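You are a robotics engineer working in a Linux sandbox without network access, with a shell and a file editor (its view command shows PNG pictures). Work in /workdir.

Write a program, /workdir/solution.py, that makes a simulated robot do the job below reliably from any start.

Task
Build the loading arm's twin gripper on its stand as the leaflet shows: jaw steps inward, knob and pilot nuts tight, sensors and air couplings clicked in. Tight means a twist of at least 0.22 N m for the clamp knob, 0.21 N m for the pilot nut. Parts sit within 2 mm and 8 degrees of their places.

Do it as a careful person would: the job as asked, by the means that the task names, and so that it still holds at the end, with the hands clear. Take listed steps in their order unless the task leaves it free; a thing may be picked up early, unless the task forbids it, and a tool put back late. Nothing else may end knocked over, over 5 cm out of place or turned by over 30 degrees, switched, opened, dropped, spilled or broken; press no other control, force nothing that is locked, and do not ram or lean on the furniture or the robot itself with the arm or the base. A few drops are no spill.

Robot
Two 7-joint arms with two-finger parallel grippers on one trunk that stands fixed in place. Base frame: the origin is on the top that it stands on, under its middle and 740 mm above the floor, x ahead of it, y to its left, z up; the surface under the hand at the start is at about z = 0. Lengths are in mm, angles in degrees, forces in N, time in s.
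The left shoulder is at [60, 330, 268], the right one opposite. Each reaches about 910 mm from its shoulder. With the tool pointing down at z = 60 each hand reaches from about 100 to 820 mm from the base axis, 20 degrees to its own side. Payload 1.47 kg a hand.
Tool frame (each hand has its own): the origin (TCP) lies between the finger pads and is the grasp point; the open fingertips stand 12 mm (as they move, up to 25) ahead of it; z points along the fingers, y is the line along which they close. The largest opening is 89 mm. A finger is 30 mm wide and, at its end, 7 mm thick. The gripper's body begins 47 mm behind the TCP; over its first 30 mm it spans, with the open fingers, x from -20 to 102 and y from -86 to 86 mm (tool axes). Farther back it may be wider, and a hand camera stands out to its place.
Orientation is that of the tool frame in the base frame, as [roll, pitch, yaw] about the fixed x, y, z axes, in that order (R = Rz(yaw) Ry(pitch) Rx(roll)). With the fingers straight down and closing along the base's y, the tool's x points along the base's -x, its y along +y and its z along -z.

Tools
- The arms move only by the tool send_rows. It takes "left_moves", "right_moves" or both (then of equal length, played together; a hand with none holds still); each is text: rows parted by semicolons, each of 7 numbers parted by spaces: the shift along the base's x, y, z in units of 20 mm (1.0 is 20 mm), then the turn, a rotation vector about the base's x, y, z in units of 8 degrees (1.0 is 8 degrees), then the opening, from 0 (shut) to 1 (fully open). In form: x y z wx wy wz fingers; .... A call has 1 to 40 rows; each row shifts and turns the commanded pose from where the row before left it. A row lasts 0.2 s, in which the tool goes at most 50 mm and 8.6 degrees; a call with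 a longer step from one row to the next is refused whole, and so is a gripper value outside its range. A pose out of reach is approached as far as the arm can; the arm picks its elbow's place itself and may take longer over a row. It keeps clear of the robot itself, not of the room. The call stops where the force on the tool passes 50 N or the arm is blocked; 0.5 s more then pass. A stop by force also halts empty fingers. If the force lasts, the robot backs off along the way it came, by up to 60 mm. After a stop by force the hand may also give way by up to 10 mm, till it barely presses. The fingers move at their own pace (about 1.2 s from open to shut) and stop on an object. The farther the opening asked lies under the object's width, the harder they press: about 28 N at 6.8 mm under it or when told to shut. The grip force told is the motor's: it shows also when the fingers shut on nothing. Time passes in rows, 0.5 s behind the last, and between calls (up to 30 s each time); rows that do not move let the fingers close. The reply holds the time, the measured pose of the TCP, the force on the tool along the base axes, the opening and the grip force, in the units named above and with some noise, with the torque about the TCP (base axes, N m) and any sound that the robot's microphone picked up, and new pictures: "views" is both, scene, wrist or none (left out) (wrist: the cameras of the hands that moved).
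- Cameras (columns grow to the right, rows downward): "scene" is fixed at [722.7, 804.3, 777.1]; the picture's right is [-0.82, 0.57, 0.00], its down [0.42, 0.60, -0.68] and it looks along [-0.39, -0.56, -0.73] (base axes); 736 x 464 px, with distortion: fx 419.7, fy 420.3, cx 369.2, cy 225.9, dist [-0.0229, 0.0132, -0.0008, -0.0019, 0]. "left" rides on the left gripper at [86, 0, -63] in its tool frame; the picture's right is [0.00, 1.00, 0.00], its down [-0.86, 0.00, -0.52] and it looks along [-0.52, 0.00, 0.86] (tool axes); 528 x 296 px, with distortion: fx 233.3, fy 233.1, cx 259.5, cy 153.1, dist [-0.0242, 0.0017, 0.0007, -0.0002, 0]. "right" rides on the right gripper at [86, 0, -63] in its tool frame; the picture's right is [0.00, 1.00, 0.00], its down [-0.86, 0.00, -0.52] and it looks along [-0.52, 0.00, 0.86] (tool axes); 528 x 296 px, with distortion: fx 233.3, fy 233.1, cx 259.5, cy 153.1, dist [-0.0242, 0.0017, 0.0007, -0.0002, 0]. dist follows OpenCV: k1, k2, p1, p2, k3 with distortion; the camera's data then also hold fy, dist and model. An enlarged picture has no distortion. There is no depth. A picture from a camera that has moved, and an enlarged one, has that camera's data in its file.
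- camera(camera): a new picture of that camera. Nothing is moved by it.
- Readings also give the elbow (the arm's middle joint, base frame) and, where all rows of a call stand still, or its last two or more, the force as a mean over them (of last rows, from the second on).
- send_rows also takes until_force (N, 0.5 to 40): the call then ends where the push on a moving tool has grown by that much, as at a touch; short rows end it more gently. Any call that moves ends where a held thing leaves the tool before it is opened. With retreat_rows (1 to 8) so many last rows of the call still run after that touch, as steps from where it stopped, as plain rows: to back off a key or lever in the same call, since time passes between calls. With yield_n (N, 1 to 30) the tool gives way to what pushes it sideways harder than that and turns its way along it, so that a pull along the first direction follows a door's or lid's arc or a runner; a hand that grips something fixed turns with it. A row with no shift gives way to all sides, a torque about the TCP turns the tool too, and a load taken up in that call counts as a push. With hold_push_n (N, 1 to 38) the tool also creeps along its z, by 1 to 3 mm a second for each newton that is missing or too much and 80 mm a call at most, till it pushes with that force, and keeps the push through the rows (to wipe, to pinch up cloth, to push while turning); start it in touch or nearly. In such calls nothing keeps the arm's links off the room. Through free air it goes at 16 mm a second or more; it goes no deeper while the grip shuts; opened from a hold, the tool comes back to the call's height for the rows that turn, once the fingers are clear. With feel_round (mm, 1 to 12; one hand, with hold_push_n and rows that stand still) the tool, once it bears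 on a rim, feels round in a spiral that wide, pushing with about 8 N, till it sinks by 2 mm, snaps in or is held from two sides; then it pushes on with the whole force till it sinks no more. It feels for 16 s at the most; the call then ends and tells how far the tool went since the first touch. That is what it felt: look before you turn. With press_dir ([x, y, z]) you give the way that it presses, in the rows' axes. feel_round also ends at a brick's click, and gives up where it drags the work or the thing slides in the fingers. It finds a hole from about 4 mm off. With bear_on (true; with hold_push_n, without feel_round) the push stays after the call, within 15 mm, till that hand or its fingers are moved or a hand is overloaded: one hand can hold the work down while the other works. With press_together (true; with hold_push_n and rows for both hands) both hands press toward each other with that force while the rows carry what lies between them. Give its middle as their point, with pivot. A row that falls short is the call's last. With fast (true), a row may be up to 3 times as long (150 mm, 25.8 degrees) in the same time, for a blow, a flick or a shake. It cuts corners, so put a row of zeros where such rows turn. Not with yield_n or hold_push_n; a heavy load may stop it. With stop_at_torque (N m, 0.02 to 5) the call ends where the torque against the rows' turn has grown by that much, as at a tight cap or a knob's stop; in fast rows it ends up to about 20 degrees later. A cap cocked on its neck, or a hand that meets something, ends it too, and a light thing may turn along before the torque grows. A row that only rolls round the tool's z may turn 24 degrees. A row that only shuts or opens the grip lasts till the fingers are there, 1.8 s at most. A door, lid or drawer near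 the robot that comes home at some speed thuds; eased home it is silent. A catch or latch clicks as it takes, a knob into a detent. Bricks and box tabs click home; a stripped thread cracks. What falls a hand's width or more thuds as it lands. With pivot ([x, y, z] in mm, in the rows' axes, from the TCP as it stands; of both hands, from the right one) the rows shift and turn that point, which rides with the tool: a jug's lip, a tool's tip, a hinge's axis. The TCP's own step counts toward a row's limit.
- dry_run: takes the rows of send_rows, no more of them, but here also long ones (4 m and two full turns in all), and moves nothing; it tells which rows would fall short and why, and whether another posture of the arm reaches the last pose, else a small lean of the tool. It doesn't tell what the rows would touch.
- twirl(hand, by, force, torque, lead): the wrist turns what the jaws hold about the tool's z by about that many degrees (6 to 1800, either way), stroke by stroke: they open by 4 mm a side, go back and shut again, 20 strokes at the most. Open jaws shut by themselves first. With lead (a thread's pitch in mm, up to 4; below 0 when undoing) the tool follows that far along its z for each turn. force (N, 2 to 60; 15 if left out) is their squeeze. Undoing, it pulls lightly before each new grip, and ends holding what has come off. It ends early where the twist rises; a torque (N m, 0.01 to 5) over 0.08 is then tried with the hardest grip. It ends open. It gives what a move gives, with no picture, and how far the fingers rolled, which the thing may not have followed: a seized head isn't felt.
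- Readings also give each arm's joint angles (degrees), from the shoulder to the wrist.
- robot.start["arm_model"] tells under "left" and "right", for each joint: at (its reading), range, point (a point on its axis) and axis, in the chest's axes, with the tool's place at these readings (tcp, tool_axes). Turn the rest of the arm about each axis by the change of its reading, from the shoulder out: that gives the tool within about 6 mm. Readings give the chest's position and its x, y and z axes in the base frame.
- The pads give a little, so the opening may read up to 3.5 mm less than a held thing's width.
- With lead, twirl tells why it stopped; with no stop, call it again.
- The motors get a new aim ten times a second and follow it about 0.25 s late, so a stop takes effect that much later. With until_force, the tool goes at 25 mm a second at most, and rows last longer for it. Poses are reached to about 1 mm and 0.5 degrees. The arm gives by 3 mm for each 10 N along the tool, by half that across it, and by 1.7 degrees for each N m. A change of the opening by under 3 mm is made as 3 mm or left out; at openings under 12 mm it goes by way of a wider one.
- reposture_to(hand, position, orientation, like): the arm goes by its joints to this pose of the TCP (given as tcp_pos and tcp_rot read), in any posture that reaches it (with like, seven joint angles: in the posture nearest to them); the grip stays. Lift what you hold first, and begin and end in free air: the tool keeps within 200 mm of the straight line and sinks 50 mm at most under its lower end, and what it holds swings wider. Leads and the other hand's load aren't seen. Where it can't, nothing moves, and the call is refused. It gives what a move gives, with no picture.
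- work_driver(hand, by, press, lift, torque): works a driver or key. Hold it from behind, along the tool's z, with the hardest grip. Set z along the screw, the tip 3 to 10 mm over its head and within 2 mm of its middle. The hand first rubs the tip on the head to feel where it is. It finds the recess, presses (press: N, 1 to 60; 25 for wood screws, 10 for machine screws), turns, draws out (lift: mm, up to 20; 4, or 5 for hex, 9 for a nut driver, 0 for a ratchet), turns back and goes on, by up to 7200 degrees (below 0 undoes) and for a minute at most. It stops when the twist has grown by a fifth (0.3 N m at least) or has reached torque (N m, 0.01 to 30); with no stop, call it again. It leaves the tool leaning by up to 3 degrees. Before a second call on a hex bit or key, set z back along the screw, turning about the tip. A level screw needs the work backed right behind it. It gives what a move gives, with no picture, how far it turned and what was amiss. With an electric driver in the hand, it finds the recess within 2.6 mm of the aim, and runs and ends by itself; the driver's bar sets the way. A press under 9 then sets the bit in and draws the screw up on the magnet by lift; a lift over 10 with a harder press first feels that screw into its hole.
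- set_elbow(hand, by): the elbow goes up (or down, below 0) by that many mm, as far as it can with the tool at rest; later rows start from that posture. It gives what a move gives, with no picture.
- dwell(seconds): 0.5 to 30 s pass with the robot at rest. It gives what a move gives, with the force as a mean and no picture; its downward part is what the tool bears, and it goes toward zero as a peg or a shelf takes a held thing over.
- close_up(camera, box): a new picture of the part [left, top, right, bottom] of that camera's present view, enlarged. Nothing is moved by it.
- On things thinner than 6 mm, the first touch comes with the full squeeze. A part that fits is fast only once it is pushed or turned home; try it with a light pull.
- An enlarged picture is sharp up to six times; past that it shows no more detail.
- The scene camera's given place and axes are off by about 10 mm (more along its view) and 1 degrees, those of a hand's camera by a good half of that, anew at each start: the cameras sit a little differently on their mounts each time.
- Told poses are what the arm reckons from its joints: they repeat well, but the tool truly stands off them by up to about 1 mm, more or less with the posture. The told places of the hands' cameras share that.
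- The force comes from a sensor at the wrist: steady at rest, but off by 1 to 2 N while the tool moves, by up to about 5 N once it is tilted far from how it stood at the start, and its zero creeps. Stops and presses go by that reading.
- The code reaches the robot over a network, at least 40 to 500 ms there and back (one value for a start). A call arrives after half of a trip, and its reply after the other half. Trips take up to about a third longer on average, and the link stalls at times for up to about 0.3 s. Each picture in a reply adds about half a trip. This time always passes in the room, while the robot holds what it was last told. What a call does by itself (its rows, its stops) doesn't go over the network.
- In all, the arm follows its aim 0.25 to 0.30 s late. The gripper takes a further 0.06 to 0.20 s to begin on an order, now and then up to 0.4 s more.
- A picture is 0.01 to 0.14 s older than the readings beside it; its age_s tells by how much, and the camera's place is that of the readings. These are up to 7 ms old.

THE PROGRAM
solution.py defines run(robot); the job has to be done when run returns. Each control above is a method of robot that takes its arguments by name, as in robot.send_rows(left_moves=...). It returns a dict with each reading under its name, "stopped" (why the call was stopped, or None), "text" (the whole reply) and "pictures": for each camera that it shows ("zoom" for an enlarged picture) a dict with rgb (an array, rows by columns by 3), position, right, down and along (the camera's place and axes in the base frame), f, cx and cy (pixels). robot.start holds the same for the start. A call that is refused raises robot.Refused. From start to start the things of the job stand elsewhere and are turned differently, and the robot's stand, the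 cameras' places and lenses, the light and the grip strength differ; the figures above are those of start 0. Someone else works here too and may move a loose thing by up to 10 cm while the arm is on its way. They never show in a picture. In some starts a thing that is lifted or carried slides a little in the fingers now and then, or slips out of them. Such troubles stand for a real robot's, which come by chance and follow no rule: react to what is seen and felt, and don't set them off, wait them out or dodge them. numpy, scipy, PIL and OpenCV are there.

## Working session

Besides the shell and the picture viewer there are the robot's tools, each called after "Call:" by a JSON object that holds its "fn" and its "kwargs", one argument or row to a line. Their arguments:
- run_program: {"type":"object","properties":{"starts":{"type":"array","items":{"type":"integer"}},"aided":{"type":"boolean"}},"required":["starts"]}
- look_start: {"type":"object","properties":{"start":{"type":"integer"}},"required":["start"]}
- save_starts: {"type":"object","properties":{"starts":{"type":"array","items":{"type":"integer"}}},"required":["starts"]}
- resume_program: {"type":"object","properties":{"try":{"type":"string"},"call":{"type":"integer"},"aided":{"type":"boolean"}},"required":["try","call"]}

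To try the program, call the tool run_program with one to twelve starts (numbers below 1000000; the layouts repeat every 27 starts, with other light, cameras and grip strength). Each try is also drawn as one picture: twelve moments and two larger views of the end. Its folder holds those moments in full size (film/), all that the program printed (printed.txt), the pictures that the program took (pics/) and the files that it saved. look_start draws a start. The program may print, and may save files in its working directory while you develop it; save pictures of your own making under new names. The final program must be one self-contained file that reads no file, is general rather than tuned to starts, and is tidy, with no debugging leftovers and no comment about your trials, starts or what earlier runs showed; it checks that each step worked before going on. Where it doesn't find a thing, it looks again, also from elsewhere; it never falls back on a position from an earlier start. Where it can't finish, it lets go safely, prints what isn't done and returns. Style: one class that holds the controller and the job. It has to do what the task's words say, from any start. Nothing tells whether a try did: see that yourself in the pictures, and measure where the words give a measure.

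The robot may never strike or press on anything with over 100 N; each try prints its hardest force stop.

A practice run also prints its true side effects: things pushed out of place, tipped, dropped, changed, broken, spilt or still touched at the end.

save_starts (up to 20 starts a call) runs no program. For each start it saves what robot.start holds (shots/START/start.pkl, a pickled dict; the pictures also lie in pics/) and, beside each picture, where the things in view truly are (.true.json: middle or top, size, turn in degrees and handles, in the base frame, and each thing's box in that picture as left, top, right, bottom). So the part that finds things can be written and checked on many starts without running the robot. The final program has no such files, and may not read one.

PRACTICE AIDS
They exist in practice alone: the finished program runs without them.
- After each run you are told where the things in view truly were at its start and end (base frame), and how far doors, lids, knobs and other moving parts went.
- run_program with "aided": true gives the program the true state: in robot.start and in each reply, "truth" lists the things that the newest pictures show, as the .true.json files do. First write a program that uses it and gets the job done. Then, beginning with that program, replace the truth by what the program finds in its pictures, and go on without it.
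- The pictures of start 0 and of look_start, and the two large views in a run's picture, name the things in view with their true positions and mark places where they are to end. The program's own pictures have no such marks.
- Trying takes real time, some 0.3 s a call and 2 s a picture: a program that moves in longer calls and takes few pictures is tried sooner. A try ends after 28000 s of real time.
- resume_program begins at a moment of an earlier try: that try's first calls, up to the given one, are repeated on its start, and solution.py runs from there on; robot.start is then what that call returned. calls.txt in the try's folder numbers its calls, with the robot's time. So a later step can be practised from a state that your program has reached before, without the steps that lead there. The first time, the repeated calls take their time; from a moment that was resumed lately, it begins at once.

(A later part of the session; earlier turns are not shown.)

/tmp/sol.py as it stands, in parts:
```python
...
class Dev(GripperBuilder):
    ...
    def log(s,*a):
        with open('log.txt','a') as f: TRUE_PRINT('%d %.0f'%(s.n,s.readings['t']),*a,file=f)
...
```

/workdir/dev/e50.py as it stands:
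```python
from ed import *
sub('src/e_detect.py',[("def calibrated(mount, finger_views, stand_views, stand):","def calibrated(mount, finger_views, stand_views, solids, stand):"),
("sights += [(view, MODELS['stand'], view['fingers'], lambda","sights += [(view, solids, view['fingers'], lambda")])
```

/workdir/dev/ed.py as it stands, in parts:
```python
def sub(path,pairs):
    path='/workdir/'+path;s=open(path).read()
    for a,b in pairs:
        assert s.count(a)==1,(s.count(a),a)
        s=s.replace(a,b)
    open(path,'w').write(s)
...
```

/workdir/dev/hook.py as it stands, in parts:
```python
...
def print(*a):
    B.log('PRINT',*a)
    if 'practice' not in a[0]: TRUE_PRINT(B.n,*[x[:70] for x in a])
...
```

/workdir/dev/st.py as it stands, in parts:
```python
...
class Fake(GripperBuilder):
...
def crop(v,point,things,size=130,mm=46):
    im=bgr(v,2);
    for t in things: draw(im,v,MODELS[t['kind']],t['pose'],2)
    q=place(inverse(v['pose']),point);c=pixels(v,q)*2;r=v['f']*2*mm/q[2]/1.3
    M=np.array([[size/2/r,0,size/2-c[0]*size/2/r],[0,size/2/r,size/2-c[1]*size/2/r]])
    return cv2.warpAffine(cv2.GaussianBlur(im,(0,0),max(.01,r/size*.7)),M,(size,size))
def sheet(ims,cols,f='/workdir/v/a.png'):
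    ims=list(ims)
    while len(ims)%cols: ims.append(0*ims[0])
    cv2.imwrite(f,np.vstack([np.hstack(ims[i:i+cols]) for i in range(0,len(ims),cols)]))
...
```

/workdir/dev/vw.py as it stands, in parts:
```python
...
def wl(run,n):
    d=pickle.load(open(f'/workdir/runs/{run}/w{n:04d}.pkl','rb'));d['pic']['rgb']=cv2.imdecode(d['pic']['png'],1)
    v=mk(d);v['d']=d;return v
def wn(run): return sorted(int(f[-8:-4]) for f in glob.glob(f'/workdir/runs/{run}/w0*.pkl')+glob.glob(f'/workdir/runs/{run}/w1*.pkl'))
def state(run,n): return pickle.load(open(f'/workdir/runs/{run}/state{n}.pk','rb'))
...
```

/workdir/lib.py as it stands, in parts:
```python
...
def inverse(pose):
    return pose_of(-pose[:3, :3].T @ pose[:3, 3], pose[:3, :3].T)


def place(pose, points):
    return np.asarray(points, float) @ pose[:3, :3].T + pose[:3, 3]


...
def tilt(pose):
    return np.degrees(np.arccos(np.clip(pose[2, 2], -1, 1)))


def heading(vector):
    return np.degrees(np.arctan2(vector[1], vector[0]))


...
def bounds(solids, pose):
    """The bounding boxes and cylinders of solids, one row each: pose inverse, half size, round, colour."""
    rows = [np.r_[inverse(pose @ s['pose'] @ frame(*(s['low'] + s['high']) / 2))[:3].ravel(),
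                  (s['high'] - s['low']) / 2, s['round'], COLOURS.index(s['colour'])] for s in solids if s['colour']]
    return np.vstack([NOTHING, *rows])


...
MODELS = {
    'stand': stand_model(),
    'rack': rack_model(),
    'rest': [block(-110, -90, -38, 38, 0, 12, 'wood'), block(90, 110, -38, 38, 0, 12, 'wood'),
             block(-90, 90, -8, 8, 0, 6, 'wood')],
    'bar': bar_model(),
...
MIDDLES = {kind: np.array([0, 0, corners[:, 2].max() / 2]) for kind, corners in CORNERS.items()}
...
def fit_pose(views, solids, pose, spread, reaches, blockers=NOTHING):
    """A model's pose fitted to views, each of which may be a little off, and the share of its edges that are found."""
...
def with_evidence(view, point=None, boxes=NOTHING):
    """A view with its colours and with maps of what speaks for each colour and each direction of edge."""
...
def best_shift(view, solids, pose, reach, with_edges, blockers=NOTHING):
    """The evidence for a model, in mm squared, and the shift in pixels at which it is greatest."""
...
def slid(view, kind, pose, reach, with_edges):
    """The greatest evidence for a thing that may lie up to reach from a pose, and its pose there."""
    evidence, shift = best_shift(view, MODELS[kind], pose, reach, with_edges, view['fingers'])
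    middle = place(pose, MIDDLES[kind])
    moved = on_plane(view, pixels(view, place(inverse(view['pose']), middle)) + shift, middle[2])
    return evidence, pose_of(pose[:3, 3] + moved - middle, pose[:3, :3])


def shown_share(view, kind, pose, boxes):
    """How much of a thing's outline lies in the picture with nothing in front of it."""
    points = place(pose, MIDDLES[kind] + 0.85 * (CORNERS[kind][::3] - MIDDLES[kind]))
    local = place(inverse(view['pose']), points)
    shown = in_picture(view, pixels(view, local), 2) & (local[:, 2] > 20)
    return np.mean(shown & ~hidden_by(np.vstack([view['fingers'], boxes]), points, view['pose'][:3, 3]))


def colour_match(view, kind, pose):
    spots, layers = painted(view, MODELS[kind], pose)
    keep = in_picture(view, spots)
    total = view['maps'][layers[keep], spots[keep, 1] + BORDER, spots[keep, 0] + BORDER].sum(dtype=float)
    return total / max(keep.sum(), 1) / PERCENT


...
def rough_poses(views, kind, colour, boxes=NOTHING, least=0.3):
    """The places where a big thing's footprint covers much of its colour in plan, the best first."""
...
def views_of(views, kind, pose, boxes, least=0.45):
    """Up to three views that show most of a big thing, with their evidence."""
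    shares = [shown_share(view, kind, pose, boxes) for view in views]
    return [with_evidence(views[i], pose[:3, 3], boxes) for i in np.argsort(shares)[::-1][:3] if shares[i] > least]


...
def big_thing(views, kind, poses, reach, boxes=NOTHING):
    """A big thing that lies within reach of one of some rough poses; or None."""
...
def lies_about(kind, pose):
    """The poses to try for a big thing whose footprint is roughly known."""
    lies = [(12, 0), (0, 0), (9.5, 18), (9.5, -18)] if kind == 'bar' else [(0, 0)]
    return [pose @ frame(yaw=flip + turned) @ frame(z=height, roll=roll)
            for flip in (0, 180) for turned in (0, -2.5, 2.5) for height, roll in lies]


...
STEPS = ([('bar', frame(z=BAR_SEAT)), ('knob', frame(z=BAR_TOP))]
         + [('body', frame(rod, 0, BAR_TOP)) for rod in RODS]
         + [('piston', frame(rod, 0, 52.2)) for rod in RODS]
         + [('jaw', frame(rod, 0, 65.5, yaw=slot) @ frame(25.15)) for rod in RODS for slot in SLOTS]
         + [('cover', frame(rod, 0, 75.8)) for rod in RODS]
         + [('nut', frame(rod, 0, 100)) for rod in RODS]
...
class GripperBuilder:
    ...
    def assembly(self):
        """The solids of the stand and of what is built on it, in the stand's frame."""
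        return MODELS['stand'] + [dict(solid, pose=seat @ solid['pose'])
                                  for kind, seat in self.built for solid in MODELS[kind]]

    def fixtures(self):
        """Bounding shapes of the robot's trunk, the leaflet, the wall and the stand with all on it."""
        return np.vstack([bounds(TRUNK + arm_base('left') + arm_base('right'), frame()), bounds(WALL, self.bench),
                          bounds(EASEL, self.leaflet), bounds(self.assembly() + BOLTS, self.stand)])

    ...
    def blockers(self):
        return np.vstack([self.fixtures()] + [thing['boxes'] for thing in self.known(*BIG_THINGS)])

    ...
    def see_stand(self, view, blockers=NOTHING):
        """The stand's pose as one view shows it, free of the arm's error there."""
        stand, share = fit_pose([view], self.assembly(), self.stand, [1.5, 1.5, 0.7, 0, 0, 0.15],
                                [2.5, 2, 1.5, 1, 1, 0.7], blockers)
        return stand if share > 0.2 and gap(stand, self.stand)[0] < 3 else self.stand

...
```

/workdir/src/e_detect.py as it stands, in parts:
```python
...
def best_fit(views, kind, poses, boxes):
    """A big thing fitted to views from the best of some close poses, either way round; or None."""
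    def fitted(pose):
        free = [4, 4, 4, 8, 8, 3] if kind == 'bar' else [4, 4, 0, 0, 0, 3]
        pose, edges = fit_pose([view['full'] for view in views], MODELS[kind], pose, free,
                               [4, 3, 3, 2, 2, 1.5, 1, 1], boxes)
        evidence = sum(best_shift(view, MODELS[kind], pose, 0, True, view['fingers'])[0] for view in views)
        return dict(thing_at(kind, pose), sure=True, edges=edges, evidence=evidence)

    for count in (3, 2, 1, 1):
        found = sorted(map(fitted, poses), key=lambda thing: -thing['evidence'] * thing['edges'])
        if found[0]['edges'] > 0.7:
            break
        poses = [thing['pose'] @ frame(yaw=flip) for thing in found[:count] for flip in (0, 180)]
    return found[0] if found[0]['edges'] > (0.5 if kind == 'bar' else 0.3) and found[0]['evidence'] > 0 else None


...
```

```bash
cd /workdir; cat > dev/t51.py <<'E'
from st import *
import sys
for run in [r for p in sys.argv[1].split(',') for r in sorted(glob.glob('runs/%s*'%p))]:
    name=run[5:];w=next((l.split() for l in open(run+'/log.txt') if ' SEARCH ' in l),None)
    ns=[x for x in wn(name) if int(w[6])<x<=int(w[0])];B=Fake(name,ns[0])
    fs=sorted(int(f.split('state')[-1][:-3]) for f in glob.glob(f'{run}/state*.pk'))
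    late=[t for t in state(name,fs[-1])['things'] if t['kind']=='rack']
    B.things=[t for t in state(name,fs[0])['things'] if t['kind']=='bar'];B.kind='bar';B.built=[];views=[wl(name,n) for n in ns]
    rel=lambda p:'%s y%d'%(place(inverse(B.stand),p[:3,3])[:2].round(),heading((inverse(B.stand)@p)[:,0]))
    print(name,len(views),'late',[rel(t['pose']) for t in late])
    for pose in rough_poses(views,'rack','white',B.blockers(),least=0.05):
        f=big_thing(views,'rack',lies_about('rack',pose),18,B.blockers())
        print('   ',rel(pose),[round(shown_share(v,'rack',pose,B.blockers()),1) for v in views if shown_share(v,'rack',pose,B.blockers())>0],'->',f and (rel(f['pose']),round(f['edges'],2),round(f['evidence'])))
E
./py dev/t51.py 020_start59,020_start61,022_start87,022_start82,022_start90
```

```text
020_start59 18 late ['[300.  97.] y-174']
    [298.  96.] y2 [np.float64(1.0), np.float64(0.5), np.float64(1.0), np.float64(1.0), np.float64(1.0), np.float64(1.0)] -> None
    [623. 159.] y131 [np.float64(0.5), np.float64(1.0), np.float64(0.3)] -> None
    [ -73. -141.] y2 [np.float64(1.0), np.float64(0.5), np.float64(1.0), np.float64(0.5), np.float64(0.5), np.float64(1.0), np.float64(0.5), np.float64(0.7)] -> None
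020_start61 18 late ['[302.  95.] y0']
    [299.  92.] y-3 [np.float64(1.0), np.float64(0.5), np.float64(0.5), np.float64(0.5), np.float64(0.3), np.float64(1.0), np.float64(1.0)] -> None
    [-613.  157.] y-132 [np.float64(0.5), np.float64(0.3), np.float64(0.2), np.float64(1.0)] -> None
    [-146. -303.] y-123 [np.float64(0.8), np.float64(0.3), np.float64(0.3)] -> None
022_start87 18 late []
    [301.  93.] y-2 [np.float64(0.5), np.float64(0.5), np.float64(0.5), np.float64(0.5), np.float64(0.5), np.float64(0.5), np.float64(0.8)] -> None
    [-144.  -49.] y12 [np.float64(0.8), np.float64(0.2), np.float64(0.2), np.float64(0.8), np.float64(0.8), np.float64(0.8), np.float64(0.3)] -> None
    [591. 193.] y84 [np.float64(0.5), np.float64(0.5), np.float64(1.0)] -> None
022_start82 18 late ['[299.  96.] y0']
    [296.  96.] y-2 [np.float64(0.5), np.float64(0.5), np.float64(0.5), np.float64(1.0), np.float64(1.0), np.float64(1.0), np.float64(0.3), np.float64(0.3)] -> ('[299.  96.] y0', np.float64(0.78), 16248)
    [ -71. -308.] y-56 [np.float64(0.2), np.float64(0.2), np.float64(0.8), np.float64(0.3)] -> None
    [-199.  109.] y12 [np.float64(0.7), np.float64(0.2)] -> None
022_start90 16 late ['[300.  96.] y0']
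    [300.  93.] y-2 [np.float64(1.0), np.float64(0.8), np.float64(1.0), np.float64(1.0), np.float64(1.0), np.float64(0.5)] -> ('[300.  96.] y0', np.float64(0.88), 14555)
    [544. 133.] y-41 [np.float64(0.5), np.float64(0.3), np.float64(0.2), np.float64(0.7)] -> None
    [-208.   21.] y6 [np.float64(0.5), np.float64(0.5), np.float64(0.8), np.float64(0.2), np.float64(0.2)] -> None
```

```bash
cd /workdir; cat > dev/t52.py <<'E'
from st import *
import sys
for run in [r for p in sys.argv[1].split(',') for r in sorted(glob.glob('runs/%s*'%p))]:
    name=run[5:];w=next((l.split() for l in open(run+'/log.txt') if ' SEARCH ' in l),None)
    ns=[x for x in wn(name) if int(w[6])<x<=int(w[0])];B=Fake(name,ns[0])
    fs=sorted(int(f.split('state')[-1][:-3]) for f in glob.glob(f'{run}/state*.pk'))
    B.things=[t for t in state(name,fs[0])['things'] if t['kind']=='bar'];B.kind='bar';B.built=[];views=[wl(name,n) for n in ns]
    rel=lambda p:'%s y%d'%(place(inverse(B.stand),p[:3,3])[:2].round(),heading((inverse(B.stand)@p)[:,0]))
    boxes=B.blockers()
    print(name,[len(rough_poses(views,'rack','white',boxes,least=l)) for l in (.3,.2,.1)])
    for pose in rough_poses(views,'rack','white',boxes,least=0.05)[:1]:
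        poses=lies_about('rack',pose);V=views_of(views,'rack',poses[0],boxes)
        tries=sorted((slid(V[0],'rack',p,18,True) for p in poses),key=lambda e:-e[0])
        print('  ',[(round(e),rel(p)) for e,p in tries], [round(np.linalg.norm(v['pose'][:3,3]-pose[:3,3])) for v in V])
        for p in [p for _,p in tries[:3]]+[poses[0],poses[3]]:
            q,e=fit_pose([v['full'] for v in V],MODELS['rack'],p,[4,4,0,0,0,3],[4,3,3,2,2,1.5,1,1],boxes)
            print('     ',rel(q),round(e,2),[round(best_shift(v,MODELS['rack'],q,0,True,v['fingers'])[0]) for v in V])
E
./py dev/t52.py 020_start59,020_start61,022_start87
```

```text
020_start59 [2, 3, 3]
   [(-3666, '[301.  95.] y0'), (-3840, '[301.  95.] y-179'), (-4825, '[300.  96.] y2'), (-4871, '[300.  96.] y-177'), (-5506, '[300.  98.] y5'), (-5556, '[300.  99.] y-174')] [343, 343, 460]
      [300.  95.] y0 0.82 [-3641, -3977, 6169]
      [300.  95.] y-179 0.64 [-3793, -4199, 6224]
      [300.  95.] y0 0.82 [-3640, -3977, 6159]
      [300.  95.] y0 0.82 [-3630, -3976, 6187]
      [300.  95.] y-179 0.64 [-3827, -4213, 6117]
020_start61 [1, 3, 3]
   [(-3893, '[299.  93.] y0'), (-4034, '[299.  93.] y179'), (-4846, '[299.  92.] y-3'), (-4920, '[299.  92.] y176'), (-5237, '[299.  90.] y-5'), (-5295, '[298.  92.] y174')] [363, 363, 495]
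      [300.  94.] y0 0.8 [-3808, -3851, 6248]
      [300.  94.] y-179 0.65 [-3986, -3993, 6216]
      [300.  94.] y0 0.8 [-3823, -3856, 6252]
      [300.  94.] y0 0.8 [-3823, -3856, 6252]
      [300.  94.] y179 0.65 [-3996, -4055, 6222]
022_start87 [2, 3, 3]
   [(464, '[300.  94.] y0'), (399, '[300.  94.] y179'), (-446, '[299.  94.] y-2'), (-530, '[299.  94.] y177'), (-851, '[308.  91.] y-5'), (-857, '[308.  91.] y174')] [488, 344, 525]
      [300.  95.] y0 0.75 [200, -4637, 1701]
      [300.  95.] y-179 0.6 [240, -4855, 1647]
      [300.  95.] y0 0.75 [193, -4638, 1614]
      [300.  95.] y0 0.74 [184, -4633, 1613]
      [300.  95.] y179 0.6 [87, -4853, 1571]
```

```bash
cd /workdir; cat > dev/e51.py <<'E'
from ed import *
sub('src/e_detect.py',[("""        found = sorted(map(fitted, poses), key=lambda thing: -thing['evidence'] * thing['edges'])
        if found[0]['edges'] > 0.7:
            break
""","""        found = sorted(map(fitted, poses), key=lambda thing: -max(thing['evidence'], 1) * thing['edges'])
        if found[0]['edges'] > 0.68:
            return found[0]
""")])
E
./py dev/e51.py; ./py build.py; ./py dev/t51.py 020_start59,020_start61,022_start87 | sed 's/\[np.*->/->/'; for f in runs/02[02]_start*/log.txt; do echo -n "$f "; grep "SEARCH" $f | grep -c "'rest'" ; done | tr '\n' ' '; nproc
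```

```text
020_start59 18 late ['[300.  97.] y-174']
    [298.  96.] y2 -> ('[300.  95.] y0', np.float64(0.82), -1458)
    [623. 159.] y131 -> None
    [ -73. -141.] y2 -> None
020_start61 18 late ['[302.  95.] y0']
    [299.  92.] y-3 -> ('[300.  94.] y0', np.float64(0.8), -1427)
    [-613.  157.] y-132 -> None
    [-146. -303.] y-123 -> None
022_start87 18 late []
    [301.  93.] y-2 -> ('[300.  95.] y0', np.float64(0.75), -2736)
    [-144.  -49.] y12 -> None
    [591. 193.] y84 -> None
runs/020_start54/log.txt 2 runs/020_start57/log.txt 4 runs/020_start58/log.txt 2 runs/020_start59/log.txt 2 runs/020_start61/log.txt 8 runs/020_start65/log.txt 1 runs/020_start66/log.txt 2 runs/020_start68/log.txt 10 runs/020_start69/log.txt 10 runs/020_start70/log.txt 1 runs/020_start71/log.txt 1 runs/020_start72/log.txt 15 runs/022_start100/log.txt 1 runs/022_start108/log.txt 7 runs/022_start112/log.txt 4 runs/022_start123/log.txt 1 runs/022_start126/log.txt 2 runs/022_start82/log.txt 2 runs/022_start83/log.txt 1 runs/022_start87/log.txt 5 runs/022_start89/log.txt 3 runs/022_start90/log.txt 1 runs/022_start91/log.txt 12 runs/022_start94/log.txt 6 2
```

```bash
cd /workdir; cat > dev/t53.py <<'E'
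from st import *
ims=[]
for run in sorted(glob.glob('runs/022_*')):
    name=run[5:]
    for l in open(run+'/log.txt'):
        w=l.split()
        if len(w)>4 and w[2]=='AFTER' and w[3]=='coupling':
            n=int(w[0]);B=Fake(name,n-1);v=wl(name,n);kind,seat=STEPS[len(B.built)]
            if kind!='coupling': print('?',name,n);continue
            stand=B.see_stand(v,bounds(MODELS[kind],B.stand@seat));bl=np.vstack([bounds(B.assembly(),stand),v['fingers']])
            pose,share=fit_pose([v],MODELS[kind],stand@seat,[0.3,0.3,0.7,0.5,0.5,1.5],[2,1.5,1,1,0.7],bl)
            col=colour_match(with_evidence(v,pose[:3,3],B.fixtures()),kind,stand@seat)
            print(name,n,w[4],'share %.2f colour %.2f'%(share,col),'lean %d'%(180-tilt(v['tool'])))
            ims.append(crop(v,place(pose,MIDDLES[kind]),[],150,40))
sheet(ims,8)
E
./py dev/t53.py
```

```text
Traceback (most recent call last):
  File "/workdir/dev/t53.py", line 8, in <module>
    n=int(w[0]);B=Fake(name,n-1);v=wl(name,n);kind,seat=STEPS[len(B.built)]
                  ~~~~^^^^^^^^^^
  File "/workdir/dev/st.py", line 8, in __init__
    s.things=[dict(t,boxes=bounds(MODELS[t['kind']],t['pose'])) for t in wl(run,n)['d']['things']]
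                                                                         ~~^^^^^^^
  File "/workdir/dev/vw.py", line 21, in wl
    d=pickle.load(open(f'/workdir/runs/{run}/w{n:04d}.pkl','rb'));d['pic']['rgb']=cv2.imdecode(d['pic']['png'],1)
                  ~~~~^^^^^^^^^^^^^^^^^^^^^^^^^^^^^^^^^^^^^^^^^^
FileNotFoundError: [Errno 2] No such file or directory: '/workdir/runs/022_start100/w0509.pkl'
```

View /workdir/v/a.png

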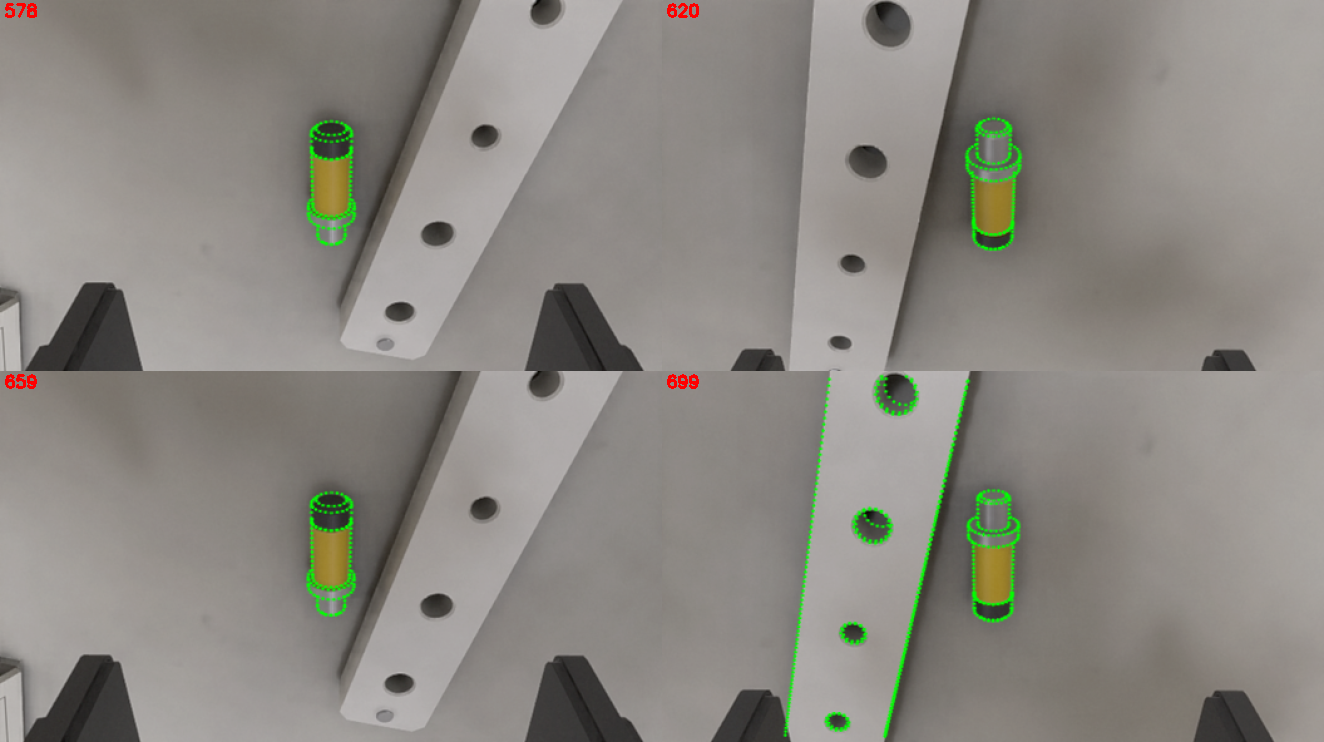

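```bash
cd /workdir; sed -i 's/B=Fake(name,n-1);/B=Fake(name,n);B.built=B.built[:wl(name,n)["d"]["built"]];/; s/kind,seat=STEPS\[len(B.built)\]/kind,seat=STEPS[wl(name,n)["d"]["built"]]/' dev/t53.py; ./py dev/t53.py
```

```text
022_start100 510 None share 0.67 colour -0.07 lean 30
022_start100 580 0 share 0.73 colour 0.12 lean 30
022_start108 585 None share 0.73 colour -0.01 lean 30
022_start108 628 0 share 0.69 colour 0.14 lean 29
022_start112 496 None share 0.67 colour 0.01 lean 29
022_start112 539 0 share 0.72 colour 0.17 lean 29
022_start123 531 None share 0.74 colour -0.06 lean 29
022_start123 566 None share 0.72 colour -0.07 lean 29
022_start126 477 None share 0.61 colour -0.03 lean 30
022_start126 557 0 share 0.63 colour 0.43 lean 0
022_start82 557 0 share 0.66 colour 0.56 lean 0
022_start82 596 None share 0.72 colour -0.05 lean 29
022_start83 473 None share 0.70 colour -0.06 lean 29
022_start83 514 0 share 0.62 colour 0.12 lean 30
022_start87 463 None share 0.59 colour 0.07 lean 29
022_start87 503 None share 0.64 colour 0.06 lean 29
022_start89 542 None share 0.68 colour -0.09 lean 40
022_start89 585 0 share 0.64 colour 0.12 lean 29
022_start90 475 None share 0.74 colour 0.02 lean 29
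022_start90 518 0 share 0.63 colour 0.13 lean 30
022_start91 710 None share 0.51 colour -0.10 lean 30
022_start91 805 0 share 0.64 colour 0.51 lean 0
022_start94 657 None share 0.65 colour -0.11 lean 30
022_start94 704 None share 0.67 colour 0.09 lean 29
```

```bash
cd /workdir; ./py build.py; awk 'length>120{print FILENAME": "FNR}' solution.py; wc solution.py; cat > dev/unused.py <<'E'
import ast,re
s=open('/workdir/solution.py').read();t=ast.parse(s)
names=[n.name for n in ast.walk(t) if isinstance(n,(ast.FunctionDef,ast.ClassDef))]
for n in t.body:
    if isinstance(n,ast.Assign):
        for x in n.targets: names+=[e.id for e in ast.walk(x) if isinstance(e,ast.Name)]
    if isinstance(n,(ast.Import,ast.ImportFrom)): names+=[a.asname or a.name for a in n.names]
print([n for n in names if len(re.findall(r'\b%s\b'%n,s))<2])
for f in ast.walk(t):
    if isinstance(f,ast.FunctionDef):
        used={e.id for e in ast.walk(f) if isinstance(e,ast.Name) and isinstance(e.ctx,ast.Load)}
        un=[a.arg for a in f.args.args if a.arg not in used and a.arg!='self']+[e.id for e in ast.walk(f) if isinstance(e,ast.Name) and isinstance(e.ctx,ast.Store) and e.id not in used and e.id!='_']
        if un: print(f.name,un)
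E
./py dev/unused.py; grep -n "open(\|pickle\|truth\|start \?[0-9]" solution.py | head; cat src/a_geometry.py
```

```text
  2330  15207 125599 solution.py
['__init__']
"""Builds the twin gripper on its stand, in the order of the leaflet.

Things are found by matching solid models against the hand cameras' pictures. Every move is
checked against a model of the bench, and every step is checked by feel and by sight.
Lengths are in mm and angles in degrees; a pose is a 4 x 4 matrix.
"""
import functools
import itertools
import re

import cv2
import numpy as np
from scipy.spatial.transform import Rotation

# ---------------------------------------------------------------- poses

UP = np.array([0.0, 0.0, 1.0])


def turn(vector):
    return cv2.Rodrigues(np.radians(np.asarray(vector, float)))[0]


def turn_vector(rotation):
    return np.degrees(Rotation.from_matrix(rotation).as_rotvec())


def frame(x=0.0, y=0.0, z=0.0, roll=0.0, pitch=0.0, yaw=0.0):
    (cr, cp, cy), (sr, sp, sy) = (f(np.radians([roll, pitch, yaw])) for f in (np.cos, np.sin))
    return np.array([[cy * cp, cy * sp * sr - sy * cr, cy * sp * cr + sy * sr, x],
                     [sy * cp, sy * sp * sr + cy * cr, sy * sp * cr - cy * sr, y],
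                     [-sp, cp * sr, cp * cr, z],
                     [0.0, 0.0, 0.0, 1.0]])


def pose_of(position, rotation):
    pose = np.eye(4)
    pose[:3, :3], pose[:3, 3] = rotation, position
    return pose


def inverse(pose):
    return pose_of(-pose[:3, :3].T @ pose[:3, 3], pose[:3, :3].T)


def place(pose, points):
    return np.asarray(points, float) @ pose[:3, :3].T + pose[:3, 3]


def nudged(pose, change):
    """The pose shifted by change[:3] and turned about its origin by change[3:], in outer axes."""
    return pose_of(pose[:3, 3] + change[:3], turn(change[3:6]) @ pose[:3, :3])


def raised(pose, height):
    return pose_of(pose[:3, 3] + height * UP, pose[:3, :3])


def gap(a, b):
    """The shift and the turn between two poses."""
    cosine = (np.trace(a[:3, :3].T @ b[:3, :3]) - 1) / 2
    return np.linalg.norm(a[:3, 3] - b[:3, 3]), np.degrees(np.arccos(np.clip(cosine, -1, 1)))


def tilt(pose):
    return np.degrees(np.arccos(np.clip(pose[2, 2], -1, 1)))


def heading(vector):
    return np.degrees(np.arctan2(vector[1], vector[0]))


def wrapped(angle):
    return (angle + 180) % 360 - 180


def unit(vector):
    return vector / (np.linalg.norm(vector, axis=-1, keepdims=True) + 1e-12)


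def blend(start, end, share):
    return nudged(start, share * np.r_[end[:3, 3] - start[:3, 3], turn_vector(end[:3, :3] @ start[:3, :3].T)])


def line(start, end, stride=40.0, swing=8.0):
    """Poses on the straight way from start (left out) to end."""
    shift, angle = gap(start, end)
    count = max(1, int(np.ceil(max(shift / stride, angle / swing))))
    return [blend(start, end, (i + 1) / count) for i in range(count)]


# ---------------------------------------------------------------- solids

COLOURS = ('black', 'grey', 'white', 'yellow', 'red', 'blue', 'green', 'wood')
NOTHING = np.zeros((0, 17))


def lathe(profile, colour, x=0.0, y=0.0, pose=None):
    """A turned solid given by (radius, height) pairs; without a colour it is a hole."""
    profile = np.array(profile, float)
    radius, low, high = profile[:, 0].max(), profile[0, 1], profile[-1, 1]
    ring = np.exp(1j * np.linspace(0, 2 * np.pi, 16, endpoint=False))
    corners = [(r * c.real, r * c.imag, z) for r, z in profile for c in ring]
    return dict(round=True, shape=profile, colour=colour, corners=np.array(corners),
                pose=frame(x, y) if pose is None else pose,
                low=np.array([-radius, -radius, low]), high=np.array([radius, radius, high]))


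def prism(outline, low, high, colour, pose=None):
    """A solid raised from a convex, anticlockwise outline."""
    outline = np.array(outline, float)
    corners = np.array([(x, y, z) for z in (low, high) for x, y in outline])
    return dict(round=False, shape=outline, colour=colour, corners=corners,
                pose=frame() if pose is None else pose, low=corners.min(0), high=corners.max(0))


def block(x0, x1, y0, y1, low, high, colour, pose=None, corner=0.0):
    outline = [(x0 + corner, y0), (x1 - corner, y0), (x1, y0 + corner), (x1, y1 - corner),
               (x1 - corner, y1), (x0 + corner, y1), (x0, y1 - corner), (x0, y0 + corner)]
    return prism(outline if corner else outline[::2], low, high, colour, pose)


def post(radius, low, high, colour, x=0.0, y=0.0, chamfer=0.0):
    top = [(radius, high - chamfer), (radius - chamfer, high)] if chamfer else [(radius, high)]
    return lathe([(radius, low)] + top, colour, x, y)


def hole(radius, low, high, x=0.0, y=0.0, chamfer=0.7):
    return post(radius, low, high, None, x, y) if not chamfer else lathe(
        [(radius, low), (radius, high - chamfer), (radius + chamfer, high)], None, x, y)


def bounds(solids, pose):
    """The bounding boxes and cylinders of solids, one row each: pose inverse, half size, round, colour."""
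    rows = [np.r_[inverse(pose @ s['pose'] @ frame(*(s['low'] + s['high']) / 2))[:3].ravel(),
                  (s['high'] - s['low']) / 2, s['round'], COLOURS.index(s['colour'])] for s in solids if s['colour']]
    return np.vstack([NOTHING, *rows])


def grown(boxes, margin):
    return boxes + np.r_[np.zeros(12), margin, margin, margin, 0, 0]


def in_bounds_axes(boxes, points):
    maps = boxes[:, :12].reshape(-1, 3, 4)
    return points @ maps[:, :, :3].transpose(0, 2, 1) + maps[:, None, :, 3]


def distances(boxes, points):
    """The signed distance from each bounding shape (rows) to each point (columns)."""
    local = np.abs(in_bounds_axes(boxes, points))
    rounds = boxes[:, 15] > 0
    local[rounds, :, 0] = np.hypot(local[rounds, :, 0], local[rounds, :, 1])
    local[rounds, :, 1] = -1e3
    local -= boxes[:, None, 12:15]
    return np.linalg.norm(np.maximum(local, 0), axis=2) + np.minimum(local.max(2), 0)


def hidden_by(boxes, points, eye):
    """Which points have one of the bounding shapes between them and the eye."""
    if not len(boxes) or not len(points):
        return np.zeros(len(points), bool)
    start = in_bounds_axes(boxes, points)
    way = in_bounds_axes(boxes, eye[None]) - start + 1e-9
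    half = boxes[:, None, 12:15]
    ends = np.stack([(-half - start) / way, (half - start) / way])
    enter, leave = ends.min(0).max(2), ends.max(0).min(2)
    a, b = (way[..., :2] ** 2).sum(2), (start[..., :2] * way[..., :2]).sum(2)
    root = np.sqrt(np.maximum(b * b - a * ((start[..., :2] ** 2).sum(2) - half[..., 0] ** 2), 0))
    rounds = boxes[:, 15:16] > 0
    enter = np.where(rounds, np.maximum(enter, (-b - root) / a), enter)
    leave = np.where(rounds, np.minimum(leave, (-b + root) / a), leave)
    return (np.minimum(leave, 1) - np.maximum(enter, 0) > 0.006).any(0)


def within(solids, points, skin=0.15):
    """Which points lie in the material of a model; holes count after the solids before them."""
    full = np.zeros(len(points), bool)
    for solid in solids:
        margin = skin if solid['colour'] else -skin
        local = place(inverse(solid['pose']), points)
        near = np.flatnonzero(((local > solid['low'] + margin)
                               & (local < solid['high'] - margin)).all(1))
        local, shape = local[near], solid['shape']
        if solid['round']:
            hit = np.hypot(*local[:, :2].T) < np.interp(local[:, 2], *shape.T[::-1]) - margin
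        else:
            inward = unit(np.roll(shape, -1, 0) - shape)[:, ::-1] * [-1, 1]
            hit = (local[:, :2] @ inward.T - (shape * inward).sum(1) > margin).all(1)
        full[near[hit]] = bool(solid['colour'])
    return full


def edge_points(solids, eye, spacing):
    """Points on the edges and outlines of a model that the eye sees, and their directions."""
    points, directions = [], []
    for solid in solids:
        shape, lines, arcs = solid['shape'], [], []
        if solid['round']:
            x, y, z = place(inverse(solid['pose']), eye)
            for radius, height in shape:
                count = max(10, int(2 * np.pi * radius / spacing))
                ring = np.exp(2j * np.pi * np.arange(count) / count)
                arcs.append(np.c_[radius * ring.real, radius * ring.imag, np.full(count, height),
                                  -ring.imag, ring.real, np.zeros(count)])
            for (r0, z0), (r1, z1) in zip(shape, shape[1:]):
                cosine = (r0 + (r1 - r0) * (z - z0) / (z1 - z0)) / (np.hypot(x, y) + 1e-9)
                if solid['colour'] and abs(cosine) < 1:
                    for angle in np.arctan2(y, x) + np.arccos(cosine) * np.array([1, -1]):
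                        c, s = np.cos(angle), np.sin(angle)
                        lines.append((r0 * c, r0 * s, z0, r1 * c, r1 * s, z1))
        else:
            low, high = solid['low'][2], solid['high'][2]
            sides = unit(np.roll(shape, -1, 0) - shape)
            for a, b, bend in zip(shape, np.roll(shape, -1, 0), (sides * np.roll(sides, 1, 0)).sum(1)):
                lines += [(*a, low, *b, low), (*a, high, *b, high)] + [(*a, low, *a, high)] * int(bend < 0.8)
        if lines:
            start, way = np.hsplit(np.array(lines), 2)
            way = way - start
            counts = np.round(np.linalg.norm(way, axis=1) / spacing).astype(int)
            index = np.repeat(np.arange(len(lines)), counts)
            share = (np.arange(len(index)) - (np.cumsum(counts) - counts)[index] + 0.5) / counts[index]
            arcs.append(np.c_[start[index] + share[:, None] * way[index], unit(way[index])])
        found = np.vstack(arcs)
        points.append(place(solid['pose'], found[:, :3]))
        directions.append(found[:, 3:] @ solid['pose'][:3, :3].T)
    points, directions = np.vstack(points), np.vstack(directions)
    for steps in (np.array([0.4, 0.9, 1.6, 2.6]), np.r_[4:20:2.0, 20:64:4.0]):
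        rays = points[:, None] + steps[:, None] * unit(eye - points)[:, None]
        seen = ~within(solids, rays.reshape(-1, 3)).reshape(-1, len(steps)).any(1)
        points, directions = points[seen], directions[seen]
    return points, directions
```

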